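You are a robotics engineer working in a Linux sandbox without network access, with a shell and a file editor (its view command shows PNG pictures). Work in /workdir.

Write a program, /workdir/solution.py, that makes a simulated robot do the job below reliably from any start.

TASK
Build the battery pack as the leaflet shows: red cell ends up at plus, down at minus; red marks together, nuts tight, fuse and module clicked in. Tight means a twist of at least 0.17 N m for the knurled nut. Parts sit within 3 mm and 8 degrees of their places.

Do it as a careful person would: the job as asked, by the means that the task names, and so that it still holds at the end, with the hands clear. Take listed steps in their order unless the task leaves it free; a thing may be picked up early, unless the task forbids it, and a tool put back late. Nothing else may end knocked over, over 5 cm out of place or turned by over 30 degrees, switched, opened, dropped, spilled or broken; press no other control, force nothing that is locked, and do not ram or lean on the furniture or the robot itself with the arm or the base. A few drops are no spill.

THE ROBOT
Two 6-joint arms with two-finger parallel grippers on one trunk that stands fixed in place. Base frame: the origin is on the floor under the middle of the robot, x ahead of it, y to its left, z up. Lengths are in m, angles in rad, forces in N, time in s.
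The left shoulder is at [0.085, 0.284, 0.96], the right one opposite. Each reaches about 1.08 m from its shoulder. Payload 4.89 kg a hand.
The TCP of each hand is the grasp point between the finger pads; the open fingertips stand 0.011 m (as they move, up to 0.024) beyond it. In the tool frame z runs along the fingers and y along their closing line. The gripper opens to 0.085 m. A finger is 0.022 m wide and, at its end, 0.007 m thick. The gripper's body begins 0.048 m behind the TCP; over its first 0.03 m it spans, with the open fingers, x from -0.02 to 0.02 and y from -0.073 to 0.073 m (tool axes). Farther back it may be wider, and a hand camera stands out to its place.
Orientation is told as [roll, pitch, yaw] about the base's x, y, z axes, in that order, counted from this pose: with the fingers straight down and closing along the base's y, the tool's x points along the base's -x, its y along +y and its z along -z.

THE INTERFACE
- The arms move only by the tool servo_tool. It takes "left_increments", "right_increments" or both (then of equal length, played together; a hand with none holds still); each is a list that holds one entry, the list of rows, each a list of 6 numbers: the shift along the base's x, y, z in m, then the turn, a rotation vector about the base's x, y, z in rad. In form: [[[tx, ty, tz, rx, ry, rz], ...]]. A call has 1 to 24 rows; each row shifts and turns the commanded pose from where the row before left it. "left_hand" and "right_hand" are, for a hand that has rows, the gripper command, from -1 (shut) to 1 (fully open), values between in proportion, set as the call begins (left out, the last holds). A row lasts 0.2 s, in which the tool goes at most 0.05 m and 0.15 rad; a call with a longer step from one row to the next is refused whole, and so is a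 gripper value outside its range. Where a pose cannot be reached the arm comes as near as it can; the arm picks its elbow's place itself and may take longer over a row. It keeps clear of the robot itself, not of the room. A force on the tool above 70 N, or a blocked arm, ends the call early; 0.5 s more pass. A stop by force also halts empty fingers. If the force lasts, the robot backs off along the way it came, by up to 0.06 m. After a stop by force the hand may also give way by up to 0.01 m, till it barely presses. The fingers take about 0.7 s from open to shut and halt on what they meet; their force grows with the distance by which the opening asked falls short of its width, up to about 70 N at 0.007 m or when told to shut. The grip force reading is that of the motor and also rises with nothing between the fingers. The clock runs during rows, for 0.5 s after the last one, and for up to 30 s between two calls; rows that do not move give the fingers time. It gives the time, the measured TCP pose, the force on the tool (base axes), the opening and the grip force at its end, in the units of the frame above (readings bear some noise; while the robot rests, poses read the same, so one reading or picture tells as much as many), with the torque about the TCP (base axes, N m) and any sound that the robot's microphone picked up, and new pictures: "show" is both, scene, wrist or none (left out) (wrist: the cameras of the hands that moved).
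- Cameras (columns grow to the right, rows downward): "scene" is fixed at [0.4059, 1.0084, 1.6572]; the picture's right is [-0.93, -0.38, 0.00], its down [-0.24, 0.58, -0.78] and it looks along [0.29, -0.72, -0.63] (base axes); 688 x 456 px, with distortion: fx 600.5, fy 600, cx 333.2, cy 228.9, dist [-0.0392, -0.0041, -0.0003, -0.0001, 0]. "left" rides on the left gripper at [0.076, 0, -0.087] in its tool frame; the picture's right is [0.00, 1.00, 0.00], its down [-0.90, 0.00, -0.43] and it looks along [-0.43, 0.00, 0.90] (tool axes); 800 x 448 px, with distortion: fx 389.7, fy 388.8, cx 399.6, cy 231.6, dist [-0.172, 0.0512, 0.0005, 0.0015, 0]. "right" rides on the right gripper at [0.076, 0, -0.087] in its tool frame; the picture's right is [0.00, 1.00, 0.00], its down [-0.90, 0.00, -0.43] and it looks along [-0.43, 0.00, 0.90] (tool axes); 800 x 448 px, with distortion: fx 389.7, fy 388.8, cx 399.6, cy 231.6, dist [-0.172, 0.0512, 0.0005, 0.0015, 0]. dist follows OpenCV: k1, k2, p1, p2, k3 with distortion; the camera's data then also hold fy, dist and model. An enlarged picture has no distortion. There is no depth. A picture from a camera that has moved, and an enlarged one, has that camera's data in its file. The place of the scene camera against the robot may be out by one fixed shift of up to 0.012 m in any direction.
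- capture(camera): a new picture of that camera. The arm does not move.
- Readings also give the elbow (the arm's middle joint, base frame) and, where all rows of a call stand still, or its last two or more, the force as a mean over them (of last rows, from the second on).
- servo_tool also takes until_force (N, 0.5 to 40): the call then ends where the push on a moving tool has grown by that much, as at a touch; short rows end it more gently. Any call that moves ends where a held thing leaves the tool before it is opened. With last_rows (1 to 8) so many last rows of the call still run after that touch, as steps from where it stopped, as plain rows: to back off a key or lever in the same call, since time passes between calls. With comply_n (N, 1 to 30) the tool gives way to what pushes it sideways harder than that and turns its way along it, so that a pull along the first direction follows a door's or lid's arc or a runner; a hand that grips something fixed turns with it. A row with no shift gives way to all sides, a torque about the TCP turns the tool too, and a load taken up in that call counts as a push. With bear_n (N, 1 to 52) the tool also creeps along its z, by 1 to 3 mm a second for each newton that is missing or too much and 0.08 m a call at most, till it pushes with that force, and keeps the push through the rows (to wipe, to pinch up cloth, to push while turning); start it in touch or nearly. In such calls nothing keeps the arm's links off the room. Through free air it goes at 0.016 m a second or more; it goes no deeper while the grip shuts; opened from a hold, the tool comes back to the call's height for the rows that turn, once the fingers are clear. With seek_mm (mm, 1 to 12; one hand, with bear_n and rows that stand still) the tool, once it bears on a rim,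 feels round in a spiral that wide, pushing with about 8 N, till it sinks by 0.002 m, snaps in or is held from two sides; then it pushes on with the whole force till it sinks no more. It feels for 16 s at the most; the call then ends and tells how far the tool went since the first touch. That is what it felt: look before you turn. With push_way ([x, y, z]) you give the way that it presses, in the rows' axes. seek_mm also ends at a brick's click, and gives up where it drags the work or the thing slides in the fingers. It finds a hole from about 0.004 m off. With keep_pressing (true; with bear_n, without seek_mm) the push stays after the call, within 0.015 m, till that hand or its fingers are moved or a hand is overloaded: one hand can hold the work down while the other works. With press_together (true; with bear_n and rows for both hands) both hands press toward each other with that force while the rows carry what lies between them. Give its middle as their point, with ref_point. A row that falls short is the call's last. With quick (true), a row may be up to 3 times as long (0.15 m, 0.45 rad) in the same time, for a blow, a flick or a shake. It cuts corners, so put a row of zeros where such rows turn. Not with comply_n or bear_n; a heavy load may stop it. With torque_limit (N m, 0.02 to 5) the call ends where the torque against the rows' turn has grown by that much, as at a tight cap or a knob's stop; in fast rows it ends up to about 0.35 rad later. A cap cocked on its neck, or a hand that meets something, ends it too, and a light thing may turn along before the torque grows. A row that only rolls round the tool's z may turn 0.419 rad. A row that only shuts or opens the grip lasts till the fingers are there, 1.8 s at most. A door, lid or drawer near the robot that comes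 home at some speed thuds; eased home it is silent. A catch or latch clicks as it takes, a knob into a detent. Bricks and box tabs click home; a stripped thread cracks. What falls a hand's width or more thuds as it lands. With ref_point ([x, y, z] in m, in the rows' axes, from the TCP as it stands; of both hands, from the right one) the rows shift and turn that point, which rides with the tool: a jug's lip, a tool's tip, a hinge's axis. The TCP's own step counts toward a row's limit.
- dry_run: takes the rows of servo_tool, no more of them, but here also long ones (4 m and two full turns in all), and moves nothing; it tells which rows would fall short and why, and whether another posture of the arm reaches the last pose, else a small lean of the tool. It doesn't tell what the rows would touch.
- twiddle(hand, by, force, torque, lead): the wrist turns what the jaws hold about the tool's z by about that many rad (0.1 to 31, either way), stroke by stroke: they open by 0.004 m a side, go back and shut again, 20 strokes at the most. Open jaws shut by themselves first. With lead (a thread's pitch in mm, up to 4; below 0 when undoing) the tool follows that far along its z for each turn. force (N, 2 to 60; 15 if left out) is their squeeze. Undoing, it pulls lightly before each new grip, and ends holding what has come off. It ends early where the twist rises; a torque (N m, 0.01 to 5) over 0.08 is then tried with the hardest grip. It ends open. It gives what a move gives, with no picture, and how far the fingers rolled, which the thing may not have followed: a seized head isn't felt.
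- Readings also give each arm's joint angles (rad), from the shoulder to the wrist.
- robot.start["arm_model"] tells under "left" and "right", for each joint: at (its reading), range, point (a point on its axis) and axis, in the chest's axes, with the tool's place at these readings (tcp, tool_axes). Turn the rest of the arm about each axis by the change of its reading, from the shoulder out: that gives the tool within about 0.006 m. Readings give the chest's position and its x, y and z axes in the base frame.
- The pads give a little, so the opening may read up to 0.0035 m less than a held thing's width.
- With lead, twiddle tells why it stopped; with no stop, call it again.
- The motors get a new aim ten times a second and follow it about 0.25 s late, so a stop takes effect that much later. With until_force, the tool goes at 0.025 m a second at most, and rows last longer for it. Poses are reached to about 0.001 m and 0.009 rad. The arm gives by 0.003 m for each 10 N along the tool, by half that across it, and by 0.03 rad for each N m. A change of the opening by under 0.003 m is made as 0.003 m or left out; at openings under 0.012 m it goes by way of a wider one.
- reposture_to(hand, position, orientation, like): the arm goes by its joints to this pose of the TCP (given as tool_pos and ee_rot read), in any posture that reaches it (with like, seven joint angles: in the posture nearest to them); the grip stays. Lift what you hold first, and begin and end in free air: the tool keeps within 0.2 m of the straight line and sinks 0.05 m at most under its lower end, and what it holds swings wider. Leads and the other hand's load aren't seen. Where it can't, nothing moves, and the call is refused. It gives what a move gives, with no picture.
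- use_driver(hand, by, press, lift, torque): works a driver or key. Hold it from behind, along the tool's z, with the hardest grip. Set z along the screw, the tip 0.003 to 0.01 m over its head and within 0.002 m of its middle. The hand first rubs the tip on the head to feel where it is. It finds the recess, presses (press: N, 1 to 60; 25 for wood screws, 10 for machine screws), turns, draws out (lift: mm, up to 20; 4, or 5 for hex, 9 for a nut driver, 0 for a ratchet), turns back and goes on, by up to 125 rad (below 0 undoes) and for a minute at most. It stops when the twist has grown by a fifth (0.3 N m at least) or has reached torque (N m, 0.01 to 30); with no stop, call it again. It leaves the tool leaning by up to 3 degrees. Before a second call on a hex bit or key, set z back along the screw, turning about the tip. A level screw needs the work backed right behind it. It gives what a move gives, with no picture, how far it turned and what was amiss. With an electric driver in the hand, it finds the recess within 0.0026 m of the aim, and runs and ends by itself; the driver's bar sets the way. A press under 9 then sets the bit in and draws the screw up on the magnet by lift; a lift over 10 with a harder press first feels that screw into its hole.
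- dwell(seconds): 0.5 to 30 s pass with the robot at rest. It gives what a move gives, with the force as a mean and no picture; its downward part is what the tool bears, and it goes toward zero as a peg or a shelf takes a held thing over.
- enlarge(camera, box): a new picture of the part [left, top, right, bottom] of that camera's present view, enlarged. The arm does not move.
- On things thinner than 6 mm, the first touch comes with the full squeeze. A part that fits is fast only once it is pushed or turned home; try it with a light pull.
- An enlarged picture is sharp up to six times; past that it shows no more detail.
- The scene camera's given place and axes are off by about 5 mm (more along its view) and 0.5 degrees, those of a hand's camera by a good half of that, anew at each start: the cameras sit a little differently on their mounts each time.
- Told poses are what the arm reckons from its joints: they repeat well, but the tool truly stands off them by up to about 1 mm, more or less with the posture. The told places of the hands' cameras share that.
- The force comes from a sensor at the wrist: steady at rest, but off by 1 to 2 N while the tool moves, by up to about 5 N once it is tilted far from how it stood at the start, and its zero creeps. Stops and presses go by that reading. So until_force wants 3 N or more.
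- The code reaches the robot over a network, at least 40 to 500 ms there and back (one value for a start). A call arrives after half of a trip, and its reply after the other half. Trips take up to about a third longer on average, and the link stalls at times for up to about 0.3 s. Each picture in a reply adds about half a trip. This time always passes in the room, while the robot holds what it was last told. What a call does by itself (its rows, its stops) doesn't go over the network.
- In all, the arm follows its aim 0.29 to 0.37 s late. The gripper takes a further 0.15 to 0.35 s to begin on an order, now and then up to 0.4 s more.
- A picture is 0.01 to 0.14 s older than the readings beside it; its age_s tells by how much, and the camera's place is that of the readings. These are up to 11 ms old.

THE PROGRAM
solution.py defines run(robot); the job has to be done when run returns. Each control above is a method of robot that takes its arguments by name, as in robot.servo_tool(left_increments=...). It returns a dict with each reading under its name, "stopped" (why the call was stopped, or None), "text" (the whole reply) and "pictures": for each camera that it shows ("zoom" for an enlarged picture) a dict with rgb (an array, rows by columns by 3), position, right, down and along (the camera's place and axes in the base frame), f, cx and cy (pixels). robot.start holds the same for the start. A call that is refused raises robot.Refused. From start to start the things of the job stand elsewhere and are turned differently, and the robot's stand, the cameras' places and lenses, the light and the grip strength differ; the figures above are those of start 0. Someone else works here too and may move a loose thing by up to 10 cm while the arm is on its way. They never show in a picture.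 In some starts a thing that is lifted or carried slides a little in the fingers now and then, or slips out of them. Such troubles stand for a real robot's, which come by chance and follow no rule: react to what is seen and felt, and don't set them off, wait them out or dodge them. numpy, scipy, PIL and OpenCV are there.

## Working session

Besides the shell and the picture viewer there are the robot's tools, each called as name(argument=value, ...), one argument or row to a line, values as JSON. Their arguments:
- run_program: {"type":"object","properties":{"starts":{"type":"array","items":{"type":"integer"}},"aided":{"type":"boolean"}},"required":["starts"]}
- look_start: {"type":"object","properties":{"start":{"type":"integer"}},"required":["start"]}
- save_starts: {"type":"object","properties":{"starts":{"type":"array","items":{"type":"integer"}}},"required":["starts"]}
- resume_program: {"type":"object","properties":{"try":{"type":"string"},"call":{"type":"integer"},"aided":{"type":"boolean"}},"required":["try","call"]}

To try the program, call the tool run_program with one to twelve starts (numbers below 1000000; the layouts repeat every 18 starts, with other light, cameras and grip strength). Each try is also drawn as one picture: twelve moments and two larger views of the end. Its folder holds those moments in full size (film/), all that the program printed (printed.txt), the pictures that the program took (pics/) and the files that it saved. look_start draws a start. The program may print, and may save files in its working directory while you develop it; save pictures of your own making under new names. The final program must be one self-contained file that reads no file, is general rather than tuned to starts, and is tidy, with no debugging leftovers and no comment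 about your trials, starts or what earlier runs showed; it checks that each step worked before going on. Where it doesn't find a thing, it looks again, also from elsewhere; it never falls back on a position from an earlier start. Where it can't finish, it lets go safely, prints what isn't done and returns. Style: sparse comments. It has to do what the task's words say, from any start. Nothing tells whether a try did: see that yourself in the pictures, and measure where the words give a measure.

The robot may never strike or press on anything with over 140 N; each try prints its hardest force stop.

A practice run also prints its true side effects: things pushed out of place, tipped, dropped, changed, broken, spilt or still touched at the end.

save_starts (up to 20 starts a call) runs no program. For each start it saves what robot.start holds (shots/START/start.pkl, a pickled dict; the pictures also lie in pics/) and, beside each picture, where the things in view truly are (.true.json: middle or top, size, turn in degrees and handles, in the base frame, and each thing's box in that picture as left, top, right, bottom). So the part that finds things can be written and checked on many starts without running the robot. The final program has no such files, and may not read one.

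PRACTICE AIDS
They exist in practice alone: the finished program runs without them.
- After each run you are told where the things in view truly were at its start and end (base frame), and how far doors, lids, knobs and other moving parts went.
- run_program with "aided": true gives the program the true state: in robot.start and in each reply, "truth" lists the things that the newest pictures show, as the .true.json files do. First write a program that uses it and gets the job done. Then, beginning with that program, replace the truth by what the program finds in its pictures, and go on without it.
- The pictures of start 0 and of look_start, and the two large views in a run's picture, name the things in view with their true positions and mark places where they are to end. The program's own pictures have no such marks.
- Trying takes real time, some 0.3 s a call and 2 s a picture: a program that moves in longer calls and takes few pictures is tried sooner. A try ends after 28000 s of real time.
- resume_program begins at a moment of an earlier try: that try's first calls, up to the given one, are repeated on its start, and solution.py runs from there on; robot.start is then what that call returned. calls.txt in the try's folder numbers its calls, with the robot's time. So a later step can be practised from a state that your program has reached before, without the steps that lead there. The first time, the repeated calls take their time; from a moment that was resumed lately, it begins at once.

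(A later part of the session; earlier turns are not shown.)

```bash
cd /workdir; cat src/30_vision.py src/35_find.py
```

```text
# ---------------------------------------------------------------- pictures and model fitting

CONTRAST = {name: np.array(weights, np.float32) for name, weights in {
    'light': (.33, .33, .33), 'dark': (-.33, -.33, -.33), 'red': (.8, -.6, -.2), 'green': (-.7, 1, -.3),
    'blue': (-.9, 0, .9), 'yellow': (.4, .4, -.8), 'orange': (.8, -.2, -.6), 'purple': (.3, -.9, .6)}.items()}


class View:
    def __init__(self, picture, correction=np.eye(4), blockers=()):
        self.rgb = np.ascontiguousarray(picture['rgb'])
        self.told = frame(picture['position'], picture['right'], picture['along'])
        self.pose = self.told @ correction
        self.focal = np.array([picture['f'], picture.get('fy', picture['f'])])
        self.middle = np.array([picture['cx'], picture['cy']])
        self.dist = np.array(picture.get('dist', np.zeros(5)), float)
        self.size = np.array(self.rgb.shape[1::-1])
        self.blockers = list(blockers)
        self.smooth = cv2.GaussianBlur(self.rgb.astype(np.float32), (0, 0), 0.8)
        self.maps = {}

    @property
    def eye(self):
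        return self.pose[:3, 3]

    def project(self, points, pose=None):
        local = apply(inverse(self.pose if pose is None else pose), points)
        depth = np.maximum(local[..., 2], 1e-3)
        x, y = local[..., 0] / depth, local[..., 1] / depth
        k1, k2, p1, p2, k3 = self.dist
        r2 = np.minimum(x * x + y * y, 4.0)
        gain = 1 + r2 * (k1 + r2 * (k2 + r2 * k3))
        return self.middle + self.focal * np.stack([x * gain + 2 * p1 * x * y + p2 * (r2 + 2 * x * x),
                                                    y * gain + 2 * p2 * x * y + p1 * (r2 + 2 * y * y)], -1)

    def ray(self, pixel):
        wanted = (np.asarray(pixel, float) - self.middle) / self.focal
        xy = wanted
        for _ in range(12):
            r2 = xy @ xy
            xy = wanted / (1 + r2 * (self.dist[0] + r2 * self.dist[1]))
        return unit(self.pose[:3, :3] @ np.r_[xy, 1])

    def on_level(self, pixel, z):
        ray = self.ray(pixel)
        return self.eye + ray * (z - self.eye[2]) / min(ray[2], -1e-3)

    def inside(self, pixels, border=2):
        return ((pixels >= border) & (pixels <= self.size - 1 - border)).all(-1)

    def pixel_size(self, point):
        return max((point - self.eye) @ self.pose[:3, 2], 1e-3) / self.focal[0]

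    def shows(self, points, others=()):
        seen = self.inside(self.project(points))
        for pieces, pose in [*self.blockers, *others]:
            back = inverse(pose)
            seen &= ~hidden(pieces, apply(back, self.eye), apply(back, points))
        return seen


def sample(image, pixels):
    flat = pixels.reshape(-1, 2).astype(np.float32)
    count = len(flat)
    flat = np.resize(flat, (-(-count // 512), 512, 2))
    values = cv2.remap(image, flat, None, cv2.INTER_LINEAR, borderMode=cv2.BORDER_REPLICATE)
    return values.reshape(-1, *image.shape[2:])[:count].reshape(*pixels.shape[:-1], *image.shape[2:])


def hidden(pieces, eye, points):
    out = np.zeros(len(points), bool)
    rays = points - eye
    rays /= np.linalg.norm(rays, axis=1, keepdims=True)
    for piece in pieces:
        if piece.planes is not None:
            to = piece.centre - eye
            near = ~out & (to @ to - (rays @ to) ** 2 < piece.radius ** 2)
            if near.any():
                out[near] = piece.hides(eye, points[near])
    return out


def outline(pieces, pose, view, others=()):
    """Visible contour points of a model in its own frame, with image normals and the piece of each."""
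    eye = apply(inverse(pose), view.eye)
    scale = view.pixel_size(pose[:3, 3])
    found = []
    for index, piece in enumerate(pieces):
        if piece.colour is None or piece.facing is not None and unit(eye - piece.centre) @ piece.facing < 0.2:
            continue
        pixels = view.project(apply(pose, piece.points))
        ring = cv2.convexHull(pixels.astype(np.float32), returnPoints=False)[:, 0]
        after = np.roll(ring, -1)
        edges = pixels[after] - pixels[ring]
        lengths = np.linalg.norm(edges, axis=1) + 1e-9
        ends = np.cumsum(lengths)
        count = int(np.clip(ends[-1] * scale / (2 * MM), 12, 70))
        at = (np.arange(count) + 0.5) * ends[-1] / count
        k = np.searchsorted(ends, at)
        share = (1 - (ends[k] - at) / lengths[k])[:, None]
        points = piece.points[ring[k]] * (1 - share) + piece.points[after[k]] * share
        normals = np.c_[edges[k, 1], -edges[k, 0]] / lengths[k, None]
        normals *= np.sign(((pixels[ring[k]] - pixels.mean(0)) * normals).sum(1, keepdims=True))
        found.append(np.c_[points, normals, np.full(count, index)])
    if not found:
        return np.zeros((0, 3)), np.zeros((0, 2)), np.zeros(0, int)
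    found = np.vstack(found)
    found = found[view.shows(apply(pose, found[:, :3]), [(pieces, pose), *others])]
    return found[:, :3], found[:, 3:5], found[:, 5].astype(int)


def match(pieces, pose, view, reach, others=()):
    """Looks across the model's contours for the picture's edges, up to reach (m) away."""
    points, normals, index = outline(pieces, pose, view, others)
    if not len(points):
        return points, normals, np.zeros((0, 2)), np.zeros(0), index
    pixels = view.project(apply(pose, points))
    span = max(reach / view.pixel_size(pose[:3, 3]), 2.0)
    step = max(0.5, span / 14)
    steps = np.arange(-int(span / step) - 2, int(span / step) + 3) * step
    along = normals[:, ::-1] * [1, -1]
    lines = pixels[:, None] + normals[:, None] * steps[:, None]
    profile = sum(sample(view.smooth, lines + side * along[:, None]) for side in (-1.5, 0, 1.5)) / 3
    fall = (profile[:, :-2] - profile[:, 2:]) / (2 * step) ** 0.5
    strength = np.linalg.norm(fall, axis=2) / 1.7
    for i in np.unique(index):
        if pieces[i].colour in CONTRAST:
            mine = index == i
            strength[mine] = np.sqrt(np.maximum(fall[mine] @ CONTRAST[pieces[i].colour], 0) * strength[mine])
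    inner = strength[:, 1:-1]
    peak = (inner >= strength[:, :-2]) & (inner >= strength[:, 2:])
    best = (peak * np.sqrt(inner) * np.exp(-0.7 * (steps[2:-2] / span) ** 2)).argmax(1) + 1
    rows = np.arange(len(best))
    before, top, after = (strength[rows, best + k] for k in (-1, 0, 1))
    offset = steps[best + 1] + step * np.clip((before - after) / np.minimum(2 * (before - 2 * top + after), -1e-6), -.5, .5)
    weight = np.clip((top - 1.5) / 4, 0, 1) * peak[rows, best - 1]
    return points, normals, pixels + normals * offset[:, None], weight, index


def misses(pose, view, found, camera=None):
    points, normals, edges = found[:3]
    return ((view.project(apply(pose, points), camera) - edges) * normals).sum(1) * view.pixel_size(pose[:3, 3])


def improved(errors, weight, state, softs, noise):
    """One robust Gauss-Newton step. The state is in units of its own doubt."""
    error, ones = errors(state), np.eye(len(state))
    slope = np.stack([(errors(state + 1e-3 * e) - error) / 1e-3 for e in ones], 1)
    change = 0 * state
    for soft in softs:
        w = weight / (1 + ((error + slope @ change) / soft) ** 2) ** 2 / (noise + soft) ** 2
        change = -np.linalg.solve(slope.T * w @ slope + ones, slope.T * w @ error + state)
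    return state + change


def fit(pieces, guess, views, spread, reach=4 * MM, axes=np.eye(3), others=()):
    """Refines a pose on the pictures' edges. spread: its doubt along and about the axes (mm, degrees).

    Gives the pose and the share of the contour that the pictures bear out."""
    basis = np.kron(np.eye(2), axes) * np.r_[np.array(spread[:3]) * MM, np.radians(spread[3:])]
    state = np.zeros(6)
    fine = max((0.3 if len(views) == 1 else 0.5) * MM, 0.8 * np.mean([view.pixel_size(guess[:3, 3]) for view in views]))
    for width in np.geomspace(max(reach, 2 * fine), 2 * fine, 5):
        pose = nudge(guess, basis @ state)
        found = [match(pieces, pose, view, width, others) for view in views]
        weight = np.concatenate([f[3] for f in found])
        if weight.sum() < 6:
            return guess, 0.0

        def errors(s):
            moved = nudge(guess, basis @ s)
            return np.concatenate([misses(moved, view, f) for view, f in zip(views, found)])

        state = improved(errors, weight, state, np.geomspace(0.6 * width, max(0.15 * width, fine / 2), 6), 4 * fine)
    return nudge(guess, basis @ state), float(np.mean(weight * (np.abs(errors(state)) < fine * 1.3)))


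# ---------------------------------------------------------------- finding things

HUES = {'red': (-2, 13, 0.42), 'orange': (24, 13, 0.5), 'yellow': (50, 11, 0.55), 'green': (135, 36, 0.26),
        'blue': (222, 16, 0.55), 'purple': (268, 26, 0.27)}


def ramp(values, middle, width):
    return np.clip((values - middle) / width + 0.5, 0, 1)


def colour_map(view, colour):
    if colour not in view.maps:
        if colour.startswith('not '):
            result = 1 - colour_map(view, colour[4:])
        elif colour == 'any colour':
            result = np.max([colour_map(view, hue) for hue in HUES], 0)
        elif colour == 'cell':
            result = cv2.morphologyEx(np.maximum(colour_map(view, 'green'), colour_map(view, 'red')), cv2.MORPH_CLOSE, np.ones((7, 7)))
        else:
            hue, saturation, value = cv2.split(cv2.cvtColor(view.smooth / 255, cv2.COLOR_RGB2HSV))
            if colour in HUES:
                middle, half, least = HUES[colour]
                result = ramp(-np.abs((hue - middle + 180) % 360 - 180), -half, 6) * ramp(saturation, least, 0.14) * ramp(value, 0.14, 0.08)
            elif colour == 'dark':
                result = ramp(-value, -0.45, 0.15) * ramp(-saturation * value, -0.13, 0.06)
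            else:
                result = ramp(value, 0.5, 0.25) * ramp(-saturation, -0.16 if colour == 'pale' else -0.25, 0.1)
        view.maps[colour] = result.astype(np.float32)
    return view.maps[colour]


def uncovered(view, things, margin=3):
    """1 where the picture shows none of these things, nor the fingers."""
    free = np.ones(view.rgb.shape[:2], np.uint8)
    for pieces, pose in [*view.blockers, *things]:
        for piece in pieces:
            points = apply(pose, piece.points)
            points = points[(points - view.eye) @ view.pose[:3, 2] > 0.01]
            if piece.planes is not None and len(points) > 2:
                cv2.fillConvexPoly(free, cv2.convexHull(np.clip(view.project(points), -4000, 4000).astype(np.int32)), 0)
    return cv2.erode(free, np.ones((2 * margin + 1,) * 2, np.uint8)).astype(np.float32)


def level_at(pack, point):
    x, y, _ = np.moveaxis(apply(inverse(pack), point) / MM, -1, 0)
    on_board = (x > BOARD[0][0]) & (x < BOARD[0][1]) & (y > BOARD[1][0]) & (y < BOARD[1][1])
    return pack[2, 3] + np.where(on_board, MAT, TABLE) * MM


class Survey:
    """Pictures of a stretch of the bench, laid over each other on a level grid."""

    def __init__(self, views, ground, step, known=()):
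        self.views, self.ground, self.step = views, ground, step
        self.across = unit(ground[1, 0] - ground[0, 0]), unit(ground[0, 1] - ground[0, 0])
        self.free = [uncovered(view, known) for view in views]
        self.layers = {}

    @classmethod
    def over(cls, views, pack, xs, ys, step, known=()):
        x, y = np.meshgrid(np.arange(*xs, step), np.arange(*ys, step), indexing='ij')
        ground = apply(pack, np.stack([x, y, 0 * x], -1))
        ground[..., 2] = level_at(pack, ground)
        return cls(views, ground, step, known)

    def sights(self, height):
        if height not in self.layers:
            points = self.ground + Z * height
            self.layers[height] = []
            for view, free in zip(self.views, self.free):
                pixels = view.project(points).astype(np.float32)
                to = points - view.eye
                weight = view.inside(pixels) * sample(free, pixels) * (to[..., 2] ** 2 / (to ** 2).sum(-1)) ** 2
                self.layers[height].append((view, pixels, weight.astype(np.float32)))
        return self.layers[height]

    def layer(self, colour, height):
        height = round(height / (4 * MM)) * 4 * MM
        if (colour, height) not in self.layers:
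            sights = self.sights(height)
            total = sum(weight for _, _, weight in sights)
            self.layers[colour, height] = sum(sample(colour_map(view, colour), at) * weight for view, at, weight in sights) / (total + 0.02)
        return self.layers[colour, height]

    def proposals(self, part, count):
        """The likeliest poses of a coloured part, the best for each spot and way of lying."""
        found = []
        for lie in part.rests:
            upright = abs(lie[2, 2]) > 0.9
            first = apply(lie, part.probes[0][1])
            spots = np.argwhere(ndimage.maximum_filter(self.layer(part.probes[0][0], first[:, 2].mean()) > 0.4,
                                                       2 * int(np.hypot(*first.T[:2]).min() / self.step) + 5))
            if not len(spots):
                continue
            yaws = [0] if part.round and upright else range(0, 360, 6 if part.radius > 0.05 else 12)
            scores = np.ones((len(yaws), len(spots)))
            for row, yaw in zip(scores, yaws):
                for colour, points in part.probes:
                    total = 0
                    for point in apply(turn(Z, yaw) @ lie, points):
                        at = np.clip(spots + np.rint([point @ way / self.step for way in self.across]).astype(int), 0, np.array(self.ground.shape[:2]) - 1)
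                        total = total + self.layer(colour, point[2])[at[:, 0], at[:, 1]]
                    row *= 0.1 + 0.9 * total / len(points)
            best = scores.max(0) ** (2 / len(part.probes))
            for _ in range(count):
                k = best.argmax()
                if best[k] < 0.3:
                    break
                found.append((best[k], shift(*self.ground[tuple(spots[k])]) @ turn(Z, yaws[scores[:, k].argmax()]) @ lie))
                best[np.linalg.norm(spots - spots[k], axis=1) * self.step < max(0.5 * part.radius, 0.016)] = 0
        return sorted(found, key=lambda entry: -entry[0])

    def oddities(self, count):
        """Spots with sharp, curved edges that no known thing accounts for, in each picture that shows them."""
        energy = []
        for view, free in zip(self.views, self.free):
            picture = np.log(view.smooth + 60)
            sharp = picture - cv2.GaussianBlur(picture, (0, 0), 3)
            du, dv = (np.clip(cv2.Sobel(sharp, -1, *order) / 8, -0.04, 0.04) * free[..., None] for order in ((1, 0), (0, 1)))
            width = 5 * MM / view.pixel_size(view.on_level(view.middle, self.ground[0, 0, 2]))
            uu, uv, vv = (cv2.GaussianBlur((a * b).mean(2), (0, 0), width) for a, b in ((du, du), (du, dv), (dv, dv)))
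            energy.append(np.maximum((uu + vv) / 2 - np.hypot((uu - vv) / 2, uv), 0) ** 0.25)
        odd = 0
        for height in (8 * MM, 20 * MM):
            sights = self.sights(height)
            total = sum(sample(e, at) * weight for e, (_, at, weight) in zip(energy, sights))
            odd = np.maximum(odd, 100 * (total / (sum(weight for _, _, weight in sights) + 0.1)) ** 2)
        odd = ndimage.gaussian_filter(odd, 3 * MM / self.step)
        peaks = np.argwhere((odd == ndimage.maximum_filter(odd, int(20 * MM / self.step))) & (odd > 0.1))
        peaks = sorted(peaks, key=lambda at: -odd[tuple(at)])[:count]
        return [(odd[tuple(at)], self.ground[tuple(at)]) for at in peaks]


def best_views(views, point, count, others=()):
    near = point + np.array([[0, 0, 0], [8, 8, 0], [8, -8, 0], [-8, 8, 0], [-8, -8, 0]]) * MM
    worth = [view.shows(near, others).mean() ** 2 * unit(view.eye - point)[2] / view.pixel_size(point) for view in views]
    return [views[k] for k in np.argsort(worth)[::-1][:count] if worth[k] > 0.3 * max(worth) > 0]


def coloured(part, pose, views, others=()):
    """The share of the part's coloured contour that has the right colour on its inner side."""
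    shares = {}
    for view in views:
        points, normals, index = outline(part.pieces, pose, view, others)
        for i in np.unique(index):
            if part.pieces[i].colour in HUES:
                pixels = view.project(apply(pose, points[index == i])) - normals[index == i] * 2 * MM / view.pixel_size(pose[:3, 3])
                shares.setdefault(part.pieces[i].colour, []).extend(sample(colour_map(view, part.pieces[i].colour), pixels))
    return np.mean([np.mean(values) for values in shares.values()]) if shares else 0.0


def nearby(things, point, reach=0.16):
    return [(pieces, pose) for pieces, pose in things if np.linalg.norm(pose[:3, 3] - point) < reach or len(pieces) > 30]


def likeness(part, pose, quality, views, others):
    return np.sqrt(quality * coloured(part, pose, views, others)) if part.probes else quality


def search(part, guess, views, rises, others):
    """The best fit near a guess that may be off by a centimetre, by some turn and by these heights: (likeness, pose)."""
    spread = 3, 3, 3 if len(views) > 1 else 1, 3, 3, 5
    offsets = np.array(grid_of(np.arange(-9, 9.1), np.arange(-9, 9.1), rises)) * MM
    yaws = [0] if part.round and abs(guess[2, 2]) > 0.99 else np.arange(-4, 5) * (0.025 if part.radius > 0.05 else 0.06)
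    scanned = [scan(part.pieces, nudge(guess, np.r_[np.zeros(5), yaw]), views, offsets, others) for yaw in yaws]
    fits = [fit(part.pieces, start, views, spread, reach * MM, others=others)
            for start, reach in ((guess, 4.5), (max(scanned, key=lambda entry: entry[0])[1], 2.5))]
    fits += [fit(part.pieces, pose @ other, views, spread, 2 * MM, others=others) for pose, _ in fits for other in part.lookalikes]
    return max(((likeness(part, pose, quality, views, others), pose) for pose, quality in fits), key=lambda entry: entry[0])


def recognise(part, survey, count, known=()):
    """Up to count poses of a coloured part that the pictures bear out."""
    tried = []
    for _, guess in survey.proposals(part, count + 3):
        if any(worth > 0.6 and overlap(part, guess, part, pose) for worth, pose in tried):
            continue
        others = nearby(known, guess[:3, 3])
        views = best_views(survey.views, guess[:3, 3], 3, others)
        if views:
            tried.append(search(part, guess, views, (-10, -5, 0, 5, 10), others))
    kept = []
    for worth, pose in sorted(tried, key=lambda entry: -entry[0]):
        if worth > 0.45 and not any(overlap(part, pose, part, other) for _, other in kept):
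            kept.append((worth, pose))
    return kept[:count]


def overlap(part, pose, other, other_pose, depth=1.2 * MM):
    if distance(pose, other_pose) > part.radius + other.radius:
        return False
    points = apply(inverse(other_pose) @ pose, np.vstack([part.cloud, part.cloud * 0.5]))
    return distance(pose, other_pose) < 0.012 or any(piece.planes is not None and piece.gap(points).min() < -depth for piece in other.pieces)


def edge_field(view, point):
    """For each pixel the cosine and sine of twice its edge's direction; zero where there is no edge."""
    width = max(round(0.7 * MM / view.pixel_size(point)), 1)
    if width not in view.maps:
        picture = cv2.GaussianBlur(view.smooth, (0, 0), 0.8 * np.sqrt(width ** 2 - 0.99))
        du, dv = (cv2.Sobel(picture, -1, *order) * width / 8 for order in ((1, 0), (0, 1)))
        uu, uv, vv = ((a * b).mean(2) for a, b in ((du, du), (du, dv), (dv, dv)))
        usual = cv2.blur(uu + vv, (6 * width + 1,) * 2)
        view.maps[width] = np.dstack([uu - vv, 2 * uv]) / (0.5 * (uu + vv) + usual + 8)[..., None]
    return view.maps[width]


def scan(pieces, guess, views, offsets, others=()):
    """The offset of the guess at which its contours lie best on the pictures' edges: (score, pose)."""
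    scores, count = np.zeros(len(offsets)), 20
    for view in views:
        points, normals, _ = outline(pieces, guess, view, others)
        if len(points):
            moves = view.project(guess[:3, 3] + offsets) - view.project(guess[:3, 3])
            field = sample(edge_field(view, guess[:3, 3]), view.project(apply(guess, points)) + moves[:, None])
            scores += field[..., 0] @ (normals[:, 0] ** 2 - normals[:, 1] ** 2) + field[..., 1] @ (2 * normals[:, 0] * normals[:, 1])
            count += len(points)
    return scores.max() / count, shift(*offsets[scores.argmax()]) @ guess


def colourless(part, pose, views):
    points = apply(pose, part.cloud)
    return 1 - np.mean([sample(colour_map(view, 'any colour'), view.project(points)).mean() for view in views])


def identify(ground, views, others=()):
    """Which of the plain round parts lies at this spot, and how: (quality, part, pose)."""
    tried = [(0.0, NUT, shift(*ground))]
    for part in PLAIN if views else ():
        for lie in part.rests:
            tilt = angle(lie[:3, 2], Z)
            yaws = range(0, 1 if tilt < 1 else 180 if tilt > 89 else 360, 15 if tilt > 89 else 30)
            across = np.arange(-1, 1.01, 0.125) * max(10 * MM, 1.1 * lie[2, 3] if tilt < 89 else part.radius)
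            offsets = np.array(grid_of(across, across, np.array((-2, 1, 4) if tilt > 89 else (0, 2) if tilt < 1 else (-7, -3, 1, 5)) * MM))
            scanned = [scan(part.pieces, shift(*ground) @ turn(Z, yaw) @ lie, views, offsets, others) for yaw in yaws]
            for _, guess in sorted(scanned, key=lambda entry: -entry[0])[:2]:
                pose, quality = fit(part.pieces, guess, views, (3, 3, 3, 10, 10, 10), 2.5 * MM, others=others)
                edges = max(scan(part.pieces, pose, views, np.zeros((1, 3)), others)[0], 0)
                tried.append((np.sqrt(quality * edges) * min(1.4 * colourless(part, pose, views), 1), part, pose))
    return max(tried, key=lambda entry: entry[0])


def track(pieces, guess, views, spread, axes=np.eye(3), others=()):
    """Like fit, after a search along the first two axes, as wide as one and a half times their spread."""
    offsets = np.array(grid_of(*[np.linspace(-1.5, 1.5, 2 * int(min(4 * s, 12)) + 1) * s * MM for s in spread[:2]], [0])) @ axes.T
    return fit(pieces, scan(pieces, guess, views, offsets, others)[1], views, spread, 1.8 * MM, axes, others)


def in_fingers(part, tool, grasp, view, others=()):
    """The pose of a held part, which may have slid or swung between the pads, and the quality of that fit."""
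    axes, spread = tool[:3, :3], (1.5, 0.6, 1.5, 1.5, 2, 1)
    tries = [track(part.pieces, tool @ turn(X, cant) @ grasp, [view], (0.8, *spread[1:]), axes, others) for cant in (0, -1.5, 1.5)]
    steady, quality = max(tries, key=lambda entry: entry[1] - 3 * np.linalg.norm(between(tool @ grasp, entry[0])[3:]))
    offsets = np.array(grid_of(np.arange(-10, 10.1, 0.4), (-0.4, 0, 0.4), [0])) * MM @ axes.T
    guesses = [scan(part.pieces, tool @ shift(z=slid * MM) @ turn(Y, tilt) @ inverse(tool) @ steady, [view], offsets, others)
               for slid in np.arange(-3, 10, 1.5) for tilt in (-25, -18, -12, -8, -4.5, -2, 0, 2, 4.5, 8, 12, 18, 25)]
    fits = [fit(part.pieces, guess, [view], spread, 1.5 * MM, axes, others) for _, guess in sorted(guesses, key=lambda entry: -entry[0])[:8]]
    slid = max(fits, key=lambda entry: entry[1] - 8 * distance(entry[0], steady))
    return slid if slid[1] > quality + 0.12 else (steady, quality)


def calibrate(views, pack, opening):
    """The camera's offset from its told place, from pictures of the holder and the fingers: (offset, holder pose, quality)."""
    prior = np.r_[np.full(3, 3 * MM), np.full(3, 0.006), np.full(3, 0.02), 0.0002, 0.0002, 0.05, np.tile([0.0005] * 3 + [0.002] * 3, len(views))]
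    strips, tools = finger_strips(opening), [view.blockers[0][1] for view in views]
    bare = [copy.copy(view) for view in views]
    for view in bare:
        view.blockers = []

    def unpack(s):
        steps = (s * prior).reshape(-1, 6)
        pose = nudge(pack, steps[1])
        return nudge(np.eye(4), steps[0]), pose, [nudge(pose, step) for step in steps[2:]]

    state = np.zeros(len(prior))
    holders = [fit(HOLDER.pieces, pack, [view], (6, 6, 4, 0.5, 0.5, 3), 8 * MM)[0] for view in views]
    for reach in (1.5 * MM, 1.0 * MM, 0.8 * MM):
        found = [match(HOLDER.pieces, pose, view, reach) for pose, view in zip(holders, views)]
        for tool, view in zip(tools, bare) if state.any() else ():
            found.append(match(strips, fit(strips, tool, [view], (2, 2, 2, 0.5, 0.5, 0.5), 2.5 * MM)[0], view, 0.8 * MM))

        def errors(s):
            offset, _, poses = unpack(s)
            return np.concatenate([misses(pose, view, f, view.told @ offset) for pose, view, f in zip(poses + tools, views * 2, found)])

        state = improved(errors, np.concatenate([f[3] for f in found]), state, np.geomspace(12 * MM, 0.4 * MM, 10), 0.3 * MM)
        offset, pose, holders = unpack(state)
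        for view in views + bare:
            view.pose = view.told @ offset
    return offset, pose, float(np.mean(np.abs(errors(state)) < 0.5 * MM))


def plus_marks(pack, views):
    """The two columns of pockets whose mark has a cross bar."""
    def bar(y):
        points = apply(pack, np.array([(-5, y, 0), (5, y, 0)]) * MM)
        values = [sample(view.smooth, view.project(points)).mean(1)[view.shows(points, [(HOLDER.pieces, pack)])] for view in views]
        return np.median(np.concatenate(values))

    return sorted(COLUMNS, key=bar)[2:]
```

```bash
cd /workdir; cat src/38_reach.py src/40_arm.py src/45_plan.py
```

```text
# ---------------------------------------------------------------- reach and clearance

UPPER_ARM, FOREARM, WRIST_SIDE, WRIST_DROP, HAND_LENGTH = 0.425, 0.392, 0.134, 0.1, 0.242
JOINT_RANGE = np.array([[-2.967, -1.658, 0.035, -1.152, -2.967, -3.054], [2.967, 1.955, 2.862, 4.765, 2.967, 3.054]])
LINK_RADIUS, ROLL_END = 0.058, 2.8
BALL = np.array([unit(np.array(way, float)) for way in itertools.product((-1, 0, 1), repeat=3) if any(way)])


def pointing(position, yaw=0, lean=0):
    return shift(*position) @ turn(Z, yaw) @ turn(Y, 180 - lean)


def raised(pose, height):
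    return shift(z=height) @ pose


def dot(a, b):
    return (a * b).sum(-1)


class Linkage:
    """The kinematics of one arm, elbow up. Takes stacks of poses and of joint angles."""

    def __init__(self, name):
        self.name = name
        self.side = 1 if name == 'left' else -1
        self.bias = np.zeros(3)

    @property
    def base(self):
        return np.array([0.06, 0.42 * self.side, 0.96]) + self.bias

    @staticmethod
    def plane(swing):
        cos, sin = np.cos(swing), np.sin(swing)
        return np.stack([cos, sin, 0 * cos], -1), np.stack([-sin, cos, 0 * cos], -1)

    def solve(self, poses):
        """The joint angles, and a cost that grows toward the arm's limits and is infinite beyond them."""
        way = poses[..., :3, 2]
        wrist = poses[..., :3, 3] - HAND_LENGTH * way - self.base
        swing = np.arctan2(wrist[..., 1], wrist[..., 0])
        swing = swing + self.side * np.arcsin(WRIST_SIDE / np.maximum(np.hypot(wrist[..., 0], wrist[..., 1]), WRIST_SIDE))
        ahead, aside = self.plane(swing)
        bend = np.arcsin(np.clip(self.side * dot(way, aside), -1, 1))
        pitch = np.arctan2(-dot(way, ahead), -way[..., 2])
        link = np.cos(pitch)[..., None] * ahead - np.sin(pitch)[..., None] * Z
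        end = wrist - WRIST_DROP * link
        span = np.linalg.norm(np.stack([dot(end, ahead), end[..., 2]]), axis=0)
        elbow = np.arccos(np.clip((span ** 2 - UPPER_ARM ** 2 - FOREARM ** 2) / (2 * UPPER_ARM * FOREARM), -1, 1))
        shoulder = np.arctan2(dot(end, ahead), end[..., 2]) - np.arctan2(FOREARM * np.sin(elbow), UPPER_ARM + FOREARM * np.cos(elbow))
        roll = np.arctan2(self.side * dot(np.cross(link, poses[..., :3, 0]), way), -dot(link, poses[..., :3, 0]))
        joints = np.stack([-self.side * swing, shoulder, elbow, shoulder + elbow - pitch, bend + np.pi / 2, roll], -1)
        slack = UPPER_ARM + FOREARM - span
        room = np.minimum(joints - JOINT_RANGE[0], JOINT_RANGE[1] - joints)[..., [0, 1, 3, 4, 5]].min(-1)
        good = (slack > 0.003) & (room > 0.06) & (np.abs(bend) < 1.3)
        return joints, np.where(good, 0.008 / np.maximum(slack, 1e-3) + 0.04 / np.maximum(room, 1e-3) + 0.02 * roll ** 2, np.inf)

    def chain(self, joints):
        """The tool's pose, and the middles of balls that cover the forearm and the wrist."""
        swing, shoulder, elbow, wrist, bend, roll = np.moveaxis(joints[..., None], -2, 0)
        ahead, aside = self.plane(-self.side * swing[..., 0])
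        pitch = shoulder + elbow - wrist
        start = self.base + UPPER_ARM * (np.sin(shoulder) * ahead + np.cos(shoulder) * Z)
        end = start + FOREARM * (np.sin(shoulder + elbow) * ahead + np.cos(shoulder + elbow) * Z)
        link = np.cos(pitch) * ahead - np.sin(pitch) * Z
        way = -np.sin(bend) * (np.sin(pitch) * ahead + np.cos(pitch) * Z) - self.side * np.cos(bend) * aside
        corner = end - self.side * WRIST_SIDE * aside
        hub = corner + WRIST_DROP * link
        x = -np.cos(roll) * link + self.side * np.sin(roll) * np.cross(way, link)
        poses = np.tile(np.eye(4), (*joints.shape[:-1], 1, 1))
        poses[..., :3, :] = np.stack([x, np.cross(way, x), way, hub + HAND_LENGTH * way], -1)
        balls = [end + share * (start - end) for share in (0, 0.25, 0.5)] + [(end + corner) / 2, corner, hub, hub + 0.05 * way]
        return poses, np.stack(balls, -2)

    def within_reach(self, pose):
        for _ in range(60):
            if self.solve(pose)[1] < 1:
                break
            pose = shift(*0.006 * unit((self.base - pose[:3, 3]) * [1, 1, 0])) @ pose
        return pose


def skin(balls):
    return (balls[..., None, :] + LINK_RADIUS * BALL).reshape(-1, 3)


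ROOM = [box((BENCH[0][0], 400), (-800, 800), (-60, TABLE)), box(*BOARD, (TABLE, MAT)), box((BENCH[0][1], 400), (-800, 800), (TABLE, 300)),
        box((BENCH[0][0], 400), (BENCH[1][1] + 80, 800), (TABLE, 300)), box((BENCH[0][0], 400), (-800, BENCH[1][0] - 80), (TABLE, 300))]
UNSEEN = [box(*BENCH, (TABLE, 60))]
TIGHT, ROOMY, WIDE = 1, 3, 14


class Terrain:
    """The heights of everything on the bench, on a millimetre grid, widened by a margin."""

    def __init__(self, pack, things):
        self.corner = pack[:2, 3] - (0.35, 0.75)
        heights = np.full((700, 1500), pack[2, 3] - 0.1, np.float32)
        solids = [apply(pose, piece.points) for pieces, pose in [(ROOM, pack), *things] for piece in pieces if piece.planes is not None]
        for points in sorted(solids, key=lambda points: points[:, 2].max()):
            spots = np.rint((points[:, :2] - self.corner)[:, ::-1] / MM * 16).astype(np.int32)
            cv2.fillConvexPoly(heights, cv2.convexHull(spots), float(points[:, 2].max()), shift=4)
        self.maps = {margin: cv2.dilate(heights, cv2.getStructuringElement(cv2.MORPH_ELLIPSE, (2 * margin + 1,) * 2))
                     for margin in (TIGHT, ROOMY, WIDE)}

    def rise(self, points, margin):
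        """How far the points must go up to be clear; below zero, how far they may come down."""
        spots = np.clip(((points[:, :2] - self.corner) / MM + 0.5).astype(int), 0, (699, 1499))
        return float((self.maps[margin][spots[:, 0], spots[:, 1]] - points[:, 2]).max())


# ---------------------------------------------------------------- the arms

class Trouble(Exception):
    pass


class Link:
    """The robot and its newest readings."""

    def __init__(self, robot):
        self.robot, self.reading = robot, dict(robot.start)

    def call(self, control, **arguments):
        try:
            reply = getattr(self.robot, control)(**arguments)
        except self.robot.Refused as refusal:
            raise Trouble(f'{control} was refused: {refusal}')
        self.reading.update(reply)
        return reply


class Arm(Linkage):
    def __init__(self, link, name):
        super().__init__(name)
        self.link = link
        self.correction = np.eye(4)
        self.lens = View(link.reading['pictures'][name])
        self.mount = inverse(self.pose) @ self.lens.told
        self.aim = self.pose
        self.held = self.hold = self.grasp = None

    def read(self, key):
        return np.array(self.link.reading[f'{self.name}_{key}'])

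    @property
    def pose(self):
        pose = shift(*self.read('tool_pos') + self.bias)
        pose[:3, :3] = Rotation.from_euler('xyz', self.read('ee_rot')).as_matrix()
        return pose @ turn(Y, 180)

    @property
    def joints(self):
        return np.delete(self.read('joint angles'), 2)

    @property
    def opening(self):
        return float(self.read('gripper_width')) / MM

    def play(self, poses, opening=None, **options):
        """Steers the commanded pose through these poses. Gives the reason if that was stopped."""
        if opening is not None:
            options[f'{self.name}_hand'] = float(np.clip(opening / 42.5 - 1, -1, 1))
        for first in range(0, len(poses), 24):
            stretch = [self.aim, *poses[first:first + 24]]
            rows = [between(a, b).round(6).tolist() for a, b in zip(stretch, stretch[1:])]
            stopped = self.link.call('servo_tool', **{f'{self.name}_increments': [rows]}, **options)['stopped']
            # Readings scatter round the commanded pose, so they only nudge its estimate.
            miss = between(stretch[-1], self.pose)
            self.aim = self.pose if stopped or np.linalg.norm(miss[:3]) > 1.5 * MM else nudge(stretch[-1], 0.3 * miss)
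            if stopped:
                return stopped

    def follow(self, poses, opening=None):
        stopped = self.play([*poses, poses[-1]], opening)
        if stopped:
            raise Trouble(f'the {self.name} arm was stopped: {stopped}')
        if distance(self.pose, poses[-1]) > 0.01:
            raise Trouble(f'the {self.name} arm fell short')

    def stretch(self, target, step):
        way = between(self.aim, target)
        count = int(max(np.linalg.norm(way[:3]) / step, np.linalg.norm(way[3:]) / (3 * step))) + 1
        return [nudge(self.aim, way * k / count) for k in range(1, count + 1)]

    def line(self, target, step=0.03):
        self.follow(self.stretch(target, step))

    def settle(self, target):
        """The arm ignores very small steps, so it takes up the last bit with a hop."""
        for _ in range(2):
            miss = between(self.pose, target)
            if np.linalg.norm(miss[:2]) < 0.3 * MM and np.linalg.norm(miss[3:]) < 0.006:
                break
            self.aim = self.pose
            self.follow([raised(target, 3 * MM), target])

    def feel(self, target, force=4.0, opening=None, step=0.005):
        """Goes straight toward the target. True if it touched something on the way."""
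        return bool(self.play(self.stretch(target, step), opening, until_force=force))

    def set_opening(self, width):
        self.play([self.aim], width)

    def bear(self, force, rows, **options):
        reply = self.link.call('servo_tool', **{f'{self.name}_increments': [[[0.0] * 6] * rows]}, bear_n=force, push_way=[0, 0, -1], **options)
        note('  bear', force, between(self.aim, self.pose) / MM, self.read('force'), reply.get('heard'), str(reply['stopped'])[30:90])
        self.aim = self.pose
        return reply.get('heard')

    def push(self, force, rows=2, **options):
        """Bears down with this force and eases off again. Gives the pose under load and what was heard."""
        heard, loaded = self.bear(force, rows, **options), self.pose
        for _ in range(3):
            if self.read('force')[2] < 8:
                break
            self.bear(4, rows, comply_n=2)
        return loaded, heard

    def roll_left(self, pose, way):
        """How many degrees the wrist can still roll from this pose, about the tool's z (way 1) or against it (way -1)."""
        return np.degrees(ROLL_END + way * self.side * self.solve(pose)[0][5])

    def roll(self, way, opening=None, **options):
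        """Sets the fingers, then rolls the wrist as far as it goes."""
        degrees = way * self.roll_left(self.aim, way)
        return self.play([self.aim @ turn(Z, a) for a in np.linspace(0, degrees, int(abs(degrees) / 23) + 2)], opening, **options)

    def sweep(self, start, end):
        """Joint angles from start to end, close enough for one row each."""
        count = 1
        while True:
            joints = np.linspace(start, end, count + 1)
            poses = self.chain(joints)[0]
            steps = np.array([between(a, b) for a, b in zip(poses, poses[1:])])
            excess = max(np.linalg.norm(steps[:, :3], axis=1).max() / 0.046, np.linalg.norm(steps[:, 3:], axis=1).max() / 0.138)
            if excess <= 1:
                return joints[1:]
            count = max(count + 1, int(count * excess))

    def cloud(self):
        opening = max(round(self.opening), 0)
        if self.held is None:
            return hand_cloud(OPEN, min(opening, OPEN))[::3]
        return np.vstack([hand_cloud(opening, opening)[::3], apply(self.grasp, self.held.part.cloud)])

    def route(self, target, terrain, other, berth=0.015):
        """Poses that lead to the target over everything on the bench and clear of the other arm, if there are any."""
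        goal, strain = self.solve(target)
        if not np.isfinite(strain):
            raise Trouble(f'a pose is out of the {self.name} arm\'s reach')
        own = self.cloud()
        theirs = cKDTree(np.vstack([apply(other.pose, other.cloud()), skin(other.chain(other.joints)[1])]))

        def room(joints):
            pose, balls = self.chain(joints)
            points = np.vstack([apply(pose, own), skin(balls)])
            return min(-terrain.rise(points, WIDE), theirs.query(points[::4], distance_upper_bound=berth + 0.02)[0].min() - berth)

        needed = min(0.008, room(self.joints) - 0.002)
        for height, back in ((0, 0), (0.03, 0), (0.06, 0), (0.1, 0), (0.15, 0), (0.06, 0.12), (0.15, 0.2)):
            aside = shift(-back, self.side * back, height)
            stops = [self.solve(self.within_reach(aside @ pose))[0] for pose in (self.pose, target) if height]
            stops = [self.joints, *stops, goal]
            path = np.vstack([self.sweep(a, b) for a, b in zip(stops, stops[1:])])
            halves = (path + np.vstack([stops[0], path[:-1]])) / 2
            if all(room(joints) >= needed for joints in np.vstack([path, halves])):
                return self.chain(path)[0]

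    def travel(self, poses):
        if poses is None:
            raise Trouble(f'there is no free way for the {self.name} arm')
        self.follow(poses, OPEN if self.held is None else None)

    def view(self, picture):
        picture = dict(picture, position=np.array(picture['position']) + self.bias)
        return View(picture, self.correction, [(finger_pieces(self.opening * MM), self.pose)])

    def look(self):
        return self.view(self.link.call('capture', camera=self.name)['pictures'][self.name])

    def look_at(self, points):
        """An enlarged picture that takes in these points."""
        pixels = np.clip(self.lens.project(points, self.pose @ self.mount @ self.correction), 0, self.lens.size)
        low, high = pixels.min(0), pixels.max(0)
        half = self.lens.size / 2 * np.clip(((high - low + 30) / self.lens.size).max(), 1 / 6, 1)
        middle = np.clip((low + high) / 2, half, self.lens.size - half)
        area = np.r_[middle - half, middle + half].astype(int).tolist()
        return self.view(self.link.call('enlarge', camera=self.name, box=area)['pictures']['zoom'])


# ---------------------------------------------------------------- planning

Grab = namedtuple('Grab', 'cost arm hold twin opening short')
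Meeting = namedtuple('Meeting', 'pose twin')
Leg = namedtuple('Leg', 'cost grabs goal')
HOVER, HEADROOM = 0.055, 0.014
HANDOVER_COST, RELAY_COST = 4.0, 8.0
PASSING_GAP = 8


def squared_up(part, pose):
    """For a round part, the like pose whose y axis is level."""
    if not part.round:
        return pose
    axis = pose[:3, 2]
    if abs(axis[2]) > 0.999:
        return frame(pose[:3, 3], X, Z * np.sign(axis[2]))
    return frame(pose[:3, 3], np.cross(np.cross(Z, axis), axis), axis)


class Planner:
    """Chooses hands and holds that take one kind of part from one pose to another."""

    def __init__(self, part, arms, pack, terrain):
        self.part, self.arms, self.pack, self.terrain = part, arms, pack, terrain
        self.meetings = {}

    def clearance(self, tool, hold, gaps, short):
        """(cost, opening, height lost) of the best way to fit the fingers in here."""
        ways = []
        for rank, gap in enumerate(gaps):
            opening = min(round(hold.width + 2 * gap), OPEN)
            points = apply(tool, hand_cloud(opening, round(hold.width)))
            for margin, cost in ((ROOMY, 0), (TIGHT, 1.2)):
                lost = self.terrain.rise(points, margin) + 0.6 * MM
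                if lost <= short:
                    ways.append((cost + 0.6 * rank + max(lost, 0) * 60, opening, max(lost, 0)))
            if ways and min(ways)[0] < 0.6:
                break
        return min(ways, default=None)

    def grabs(self, pose, holds=None, gaps=(7, 3.5), short=0.0):
        """The best way to apply each hold with each hand to the part at this pose."""
        found = {}
        twins = np.array(self.part.twins)
        lift = max(HOVER, self.terrain.rise(apply(pose, self.part.cloud), WIDE) + HEADROOM)
        for hold in holds or HOLDS[self.part]:
            tools = pose @ twins @ hold.pose
            downward = (tools[:, 2, 2] < -0.42) & (np.abs(tools[:, 2, 1]) < 0.3)
            if not downward.any():
                continue
            fits = functools.cache(lambda k: self.clearance(tools[k], hold, gaps, short))
            for arm in self.arms:
                joints, strain = arm.solve(tools)
                costs = np.where(downward, np.maximum(strain, arm.solve(raised(tools, lift))[1]), np.inf)
                costs += (1 + tools[:, 2, 2]) + 4 * np.abs(tools[:, 2, 1]) + hold.cost / 2
                best = np.inf
                for k in np.argsort(costs):
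                    if costs[k] >= best:
                        break
                    if fits(k) and costs[k] + fits(k)[0] < best and self.terrain.rise(skin(arm.chain(joints[k])[1]), WIDE) < -0.01:
                        clear = self.terrain.rise(apply(tools[k], hand_cloud(OPEN, round(hold.width))), WIDE) + HEADROOM
                        if clear < lift or np.isfinite(arm.solve(raised(tools[k], clear))[1]):
                            best = costs[k] + fits(k)[0]
                            found[arm, hold] = Grab(best, arm, hold, twins[k], *fits(k)[1:])
        return found

    def meeting(self, giver, taker):
        """Where the part is best passed between two grabs, the hands coming from above and from their own sides."""
        key = giver.arm, giver.hold, taker.hold
        if key not in self.meetings:
            self.meetings[key] = None
            best = 0
            for twin in self.part.twins[::6 if self.part.round else 1]:
                tools = giver.hold.pose, twin @ taker.hold.pose
                room = hands_apart(tools, [round(grab.hold.width + 2 * PASSING_GAP) for grab in (giver, taker)])
                ways = tools[0][:3, 2], tools[1][:3, 2]
                if room <= best or not 80 < angle(*ways) < 140:
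                    continue
                lie = frame(np.zeros(3), Y, -Z) @ inverse(frame(np.zeros(3), giver.arm.side * (ways[1] - ways[0]), ways[0] + ways[1]))
                for height, (x, y) in itertools.product((0.115, 0.15), ((-0.04, 0.1), (-0.09, 0.04), (-0.14, -0.05))):
                    pose = shift(*self.pack[:3, 3] + (x, y, height)) @ lie
                    if all(self.roomy(grab.arm, pose @ tool) for grab, tool in zip((giver, taker), tools)):
                        best, self.meetings[key] = room, Meeting(pose, twin)
                        break
        return self.meetings[key]

    def roomy(self, arm, tool):
        joints, strain = arm.solve(np.array([tool, tool @ shift(z=-0.08)]))
        points = np.vstack([apply(tool, hand_cloud(40, 40)), skin(arm.chain(joints[0])[1])])
        return strain.max() < 0.8 and self.terrain.rise(points, WIDE) < -HEADROOM

    def link(self, start, end, goal):
        """The cheapest leg from the grabs at the start to those at the goal, by way of the other hand if need be."""
        legs = [Leg(start[key].cost + end[key].cost, (start[key], end[key]), goal) for key in start if key in end]
        passing = [Grab(0, arm, hold, np.eye(4), 0, 0) for arm in self.arms for hold in HOLDS[self.part] if hold.passing]
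        for first, last in itertools.product(start.values(), end.values()) if passing else ():
            cost = first.cost + last.cost + HANDOVER_COST
            if first.arm is last.arm:
                legs += [Leg(cost + HANDOVER_COST / 2, (first, middle, last), goal) for middle in passing if middle.arm is not first.arm]
            elif first.hold.passing or last.hold.passing:
                legs.append(Leg(cost, (first, last), goal))
        for leg in sorted(legs, key=lambda leg: leg.cost):
            if all(a.arm is b.arm or self.meeting(a, b) for a, b in zip(leg.grabs, leg.grabs[1:])):
                return leg

    def free_poses(self, near):
        """Ways to set the part down on open stretches of the mat."""
        spots = apply(self.pack, np.array(grid_of(range(-150, 180, 10), range(-350, 351, 10), [MAT])) * MM)
        flat = np.abs(self.terrain.maps[TIGHT] - spots[0, 2]) < 2 * MM
        room = cv2.distanceTransform(flat.astype(np.uint8), cv2.DIST_L2, 5)[tuple(((spots[:, :2] - self.terrain.corner) / MM).astype(int).T)] * MM
        room -= self.part.radius
        worth = np.where(room > 0.004, np.minimum(room, 0.03), -np.inf) - 0.03 * np.linalg.norm(spots - near, axis=1) - 0.1 * np.maximum(spots[:, 0] - 0.75, 0)
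        for _ in range(5):
            spot = spots[worth.argmax()]
            if not np.isfinite(worth.max()):
                return
            worth[np.linalg.norm(spots - spot, axis=1) < 0.07] = -np.inf
            for lie in self.part.settings:
                for yaw in [0] if self.part.round and abs(lie[2, 2]) > 0.9 else range(0, 360, 30):
                    yield shift(*spot) @ turn(Z, yaw) @ lie

    def relay(self, start, end, near):
        """The first leg of the cheapest way that sets the part down once or twice."""
        holds = dict.fromkeys(HOLDS[self.part] + [grab.hold for grab in sorted(start.values(), key=lambda grab: grab.cost)[:6]])
        stops = [(pose, grabs) for pose in self.free_poses(near) if (grabs := self.grabs(pose, holds, (7,)))]
        into = [(leg, grabs) for pose, grabs in stops if (leg := self.link(start, grabs, pose))]
        onward = [(leg.cost, grabs) for _, grabs in stops if (leg := self.link(grabs, end, None))]
        ways = [(first.cost + cost, first) for first, grabs in into for cost, others in onward if grabs is others]
        if not ways:
            ways = [(first.cost + grabs[key].cost + others[key].cost + cost + RELAY_COST, first)
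                    for first, grabs in into for cost, others in onward for key in grabs if key in others]
        cost, first = min(ways, key=lambda way: way[0], default=(0, None))
        return first and first._replace(cost=cost + RELAY_COST)


def hands_apart(tools, openings):
    """The room between the bodies of two hands; none if their fingers meet."""
    clouds = [hand_cloud(opening, opening - 2 * PASSING_GAP)[::2] for opening in openings]
    room = np.inf
    for mine, theirs in ((0, 1), (1, 0)):
        gaps = cKDTree(apply(tools[theirs], clouds[theirs])).query(apply(tools[mine], clouds[mine]), distance_upper_bound=0.06)[0]
        room = min(room, gaps[clouds[mine][:, 2] < -0.048].min(), 0.06) * (gaps.min() > 0.003)
    return room
```

```bash
cd /workdir; cat src/50_bench.py
```

```text
# ---------------------------------------------------------------- the bench: what lies where

PACK_GUESS = shift(0.82, 0, 0.778)
KIT = {PLATE: 1, SPACER: 1, GUARD: 2, CELL: 8, FUSE: 1, MODULE: 1, SLEEVE: 2, NUT: 2}
AREA = np.array(BENCH[0]) * MM, np.array(BENCH[1]) * MM, 2 * MM
SURVEY_SHIFTS = (0, 0), (0.03, 0.06), (-0.03, -0.05)


class Thing:
    def __init__(self, part, pose):
        self.part, self.pose = part, squared_up(part, pose)


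def levelled(pose):
    return frame(pose[:3, 3], pose[:3, 0], Z)


class Bench:
    def __init__(self, robot):
        self.link = Link(robot)
        self.arms = [Arm(self.link, name) for name in HANDS]
        self.pack, self.plus_columns = PACK_GUESS, ()
        self.loose, self.built, self.surveyed, self.sweeps = [], [], False, 0

    def fixed(self):
        return [(HOLDER.pieces, self.pack), (FITTINGS.pieces, self.pack)] + [(part.pieces, self.pack @ pose) for part, pose in self.built]

    def things(self, without=None):
        held = [without] + [arm.held for arm in self.arms]
        return self.fixed() + [(thing.part.pieces, thing.pose) for thing in self.loose if thing not in held]

    def terrain(self, without=None):
        return Terrain(self.pack, self.things(without) + [(UNSEEN, self.pack)] * (not self.surveyed))

    def other(self, arm):
        return self.arms[arm is self.arms[0]]

    def park(self, arm):
        spot = pointing((0.48, 0.46 * arm.side, 1.03))
        if distance(arm.pose, spot) > 0.02:
            arm.travel(arm.route(spot, self.terrain(), self.other(arm)))

    def go(self, arm, target):
        other, terrain = self.other(arm), self.terrain()
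        crowded = arm.side * (target[1, 3] - other.pose[1, 3]) < 0.22 or distance(arm.pose, other.pose) < 0.2
        poses = None if crowded else arm.route(target, terrain, other, 0.06)
        if poses is None:
            self.park(other)
            poses = arm.route(target, terrain, other)
        arm.travel(poses)

    def look_from(self, arm, position, yaw=0, lean=0):
        self.park(self.other(arm))
        self.go(arm, arm.within_reach(pointing(position, yaw, lean)))
        return arm.look()

    def find_holder(self):
        views = []
        for x, y in ((0.66, 0.05), (0.66, -0.2), (0.66, 0.3), (0.54, 0.05), (0.76, -0.1), (0.76, 0.2)):
            views.append(self.look_from(self.arms[y < 0], (x, y, 1.05)))
            found = recognise(HOLDER, Survey.over(views, self.pack, (-0.3, 0.3), (-0.5, 0.5), 2 * MM), 1)
            if found:
                self.pack = levelled(found[0][1])
                return
        raise Trouble('the holder was not found')

    def calibrate(self, arm):
        """Learns from pictures of the holder how the hand's camera sits and where this arm reckons the holder."""
        side, middle = arm.side, self.pack[:3, 3]
        stands = [((-0.05, 0.08 * side, 0.145), 0, 0), ((0, 0, 0.125), 0, 0), ((0, 0.05 * side, 0.145), -90 * side, 0),
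                  ((0, 0.02 * side, 0.125), -150 * side, 0), ((-0.08, 0.08 * side, 0.125), -45 * side, 30),
                  ((-0.06, 0.04 * side, 0.125), 150 * side, -35)]
        views = []
        for offset, yaw, lean in stands + [(np.add(offset, (-0.02, 0.01, 0.03)), yaw / 2, lean) for offset, yaw, lean in stands]:
            views.append(self.look_from(arm, middle + offset, yaw, lean))
            if len(views) % len(stands) == 0:
                correction, pose, quality = calibrate(views, self.pack, arm.opening * MM)
                note('calibrated', arm.name, between(np.eye(4), correction) / MM, between(self.pack, pose) / MM, quality)
                if quality > 0.5:
                    break
        else:
            raise Trouble(f'the {arm.name} camera does not make out the holder')
        arm.correction = correction
        if arm is self.arms[0]:
            self.pack = levelled(pose)
            self.plus_columns = plus_marks(self.pack, views)
        offset = self.pack[:3, 3] - pose[:3, 3]
        arm.bias, arm.aim = arm.bias + offset, shift(*offset) @ arm.aim

    def close_ups(self, point, radius, count, without=None):
        """Enlarged pictures of a spot, from different sides."""
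        terrain, others = self.terrain(), nearby(self.things(without), point)
        near = point + radius * np.array(grid_of((-0.5, 0.5), (-0.5, 0.5), (-0.2, 0.3)))
        stands = []
        for arm, yaw, lean in itertools.product(self.arms, range(-180, 180, 30), (0, -25, 15)):
            tool = pointing(point, yaw, lean)
            camera = tool @ arm.mount
            tool = shift(*point - camera[:3, 3] - 0.21 * camera[:3, 2]) @ tool
            tool = raised(tool, max(terrain.rise(apply(tool, hand_cloud(OPEN, OPEN)), WIDE) + HEADROOM, 0))
            eye = (tool @ arm.mount)[:3, 3]
            unseen = np.any([hidden(pieces, apply(inverse(pose), eye), apply(inverse(pose), near)) for pieces, pose in others], 0).mean()
            away = distance(arm.pose, tool) + np.linalg.norm(between(arm.pose, tool)[3:]) / 6
            stands.append([arm.solve(tool)[1] + 6 * unseen + away + abs(lean) / 50, arm, tool, unit(eye - point)])
        views = []
        for _ in range(count):
            cost, arm, tool, way = min(stands, key=lambda stand: stand[0])
            if not np.isfinite(cost):
                break
            self.go(arm, tool)
            views.append(arm.look_at(point + radius * BALL))
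            for stand in stands:
                stand[0] += max(40 - angle(way, stand[3]), 0) / 8 + 2 * (stand[1] is not arm)
        return views

    def missing(self, part):
        return KIT[part] - sum(built is part for built, _ in self.built) - sum(thing.part is part for thing in self.loose)

    def find_coloured(self, views):
        survey = Survey.over(views, self.pack, *AREA)
        for part in KIT:
            if part.probes and self.missing(part):
                self.loose += [Thing(part, pose) for _, pose in recognise(part, survey, self.missing(part), self.things())]

    def find_plain(self, views):
        """Finds the sleeves and nuts; a closer look settles those that are doubtful or do not lie flat."""
        def open_spot(ground):
            return (any(self.missing(part) for part in PLAIN)
                    and all(np.linalg.norm((thing.pose[:3, 3] - ground)[:2]) > 0.014 for thing in self.loose))

        doubtful = []
        for _, ground in Survey.over(views, self.pack, *AREA, self.things()).oddities(10):
            if open_spot(ground):
                others = nearby(self.things(), ground)
                quality, part, pose = identify(ground, best_views(views, ground + 0.01 * Z, 3, others), others)
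                note('spot', part.name, round(quality, 2), show(pose))
                if quality > 0.56 and abs(pose[2, 2]) > 0.99 and self.missing(part):
                    self.loose.append(Thing(part, pose))
                elif quality > 0.3:
                    doubtful.append((quality, ground))
        for _, ground in sorted(doubtful, key=lambda entry: -entry[0])[:5]:
            if open_spot(ground):
                quality, part, pose = identify(ground, self.close_ups(ground + 0.008 * Z, 0.03, 2), nearby(self.things(), ground))
                note('close', part.name, round(quality, 2), show(pose))
                if quality > 0.55 and self.missing(part):
                    self.loose.append(Thing(part, pose))

    def survey(self, known=()):
        """Looks over the whole bench and finds the loose parts anew; from other stands too while any is missing."""
        self.surveyed, views = False, []
        for _ in range(2):
            dx, dy = SURVEY_SHIFTS[self.sweeps % len(SURVEY_SHIFTS)]
            self.sweeps += 1
            for k, y in enumerate((0.4, 0.22, 0.04, -0.14, -0.32)):
                for x in (-0.02, -0.13)[::(-1) ** k]:
                    views.append(self.look_from(self.arms[y < 0], self.pack[:3, 3] + (x + dx, y + dy, 0.22)))
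            self.loose = list(known)
            self.find_coloured(views)
            self.find_plain(views)
            note('survey', [(thing.part.name, show(thing.pose)) for thing in self.loose])
            if not any(self.missing(part) for part in KIT):
                break
        self.surveyed = True

    def confirm(self, thing, view):
        """Measures a thing again. False if it is no longer there."""
        worth, pose = search(thing.part, thing.pose, [view], [0], nearby(self.things(thing), thing.pose[:3, 3]))
        note('confirm', thing.part.name, round(worth, 2), between(thing.pose, pose) / MM)
        there = worth > 0.45 and angle(pose[:3, 2], thing.pose[:3, 2]) < 30
        if there:
            thing.pose = pose
        return there
```

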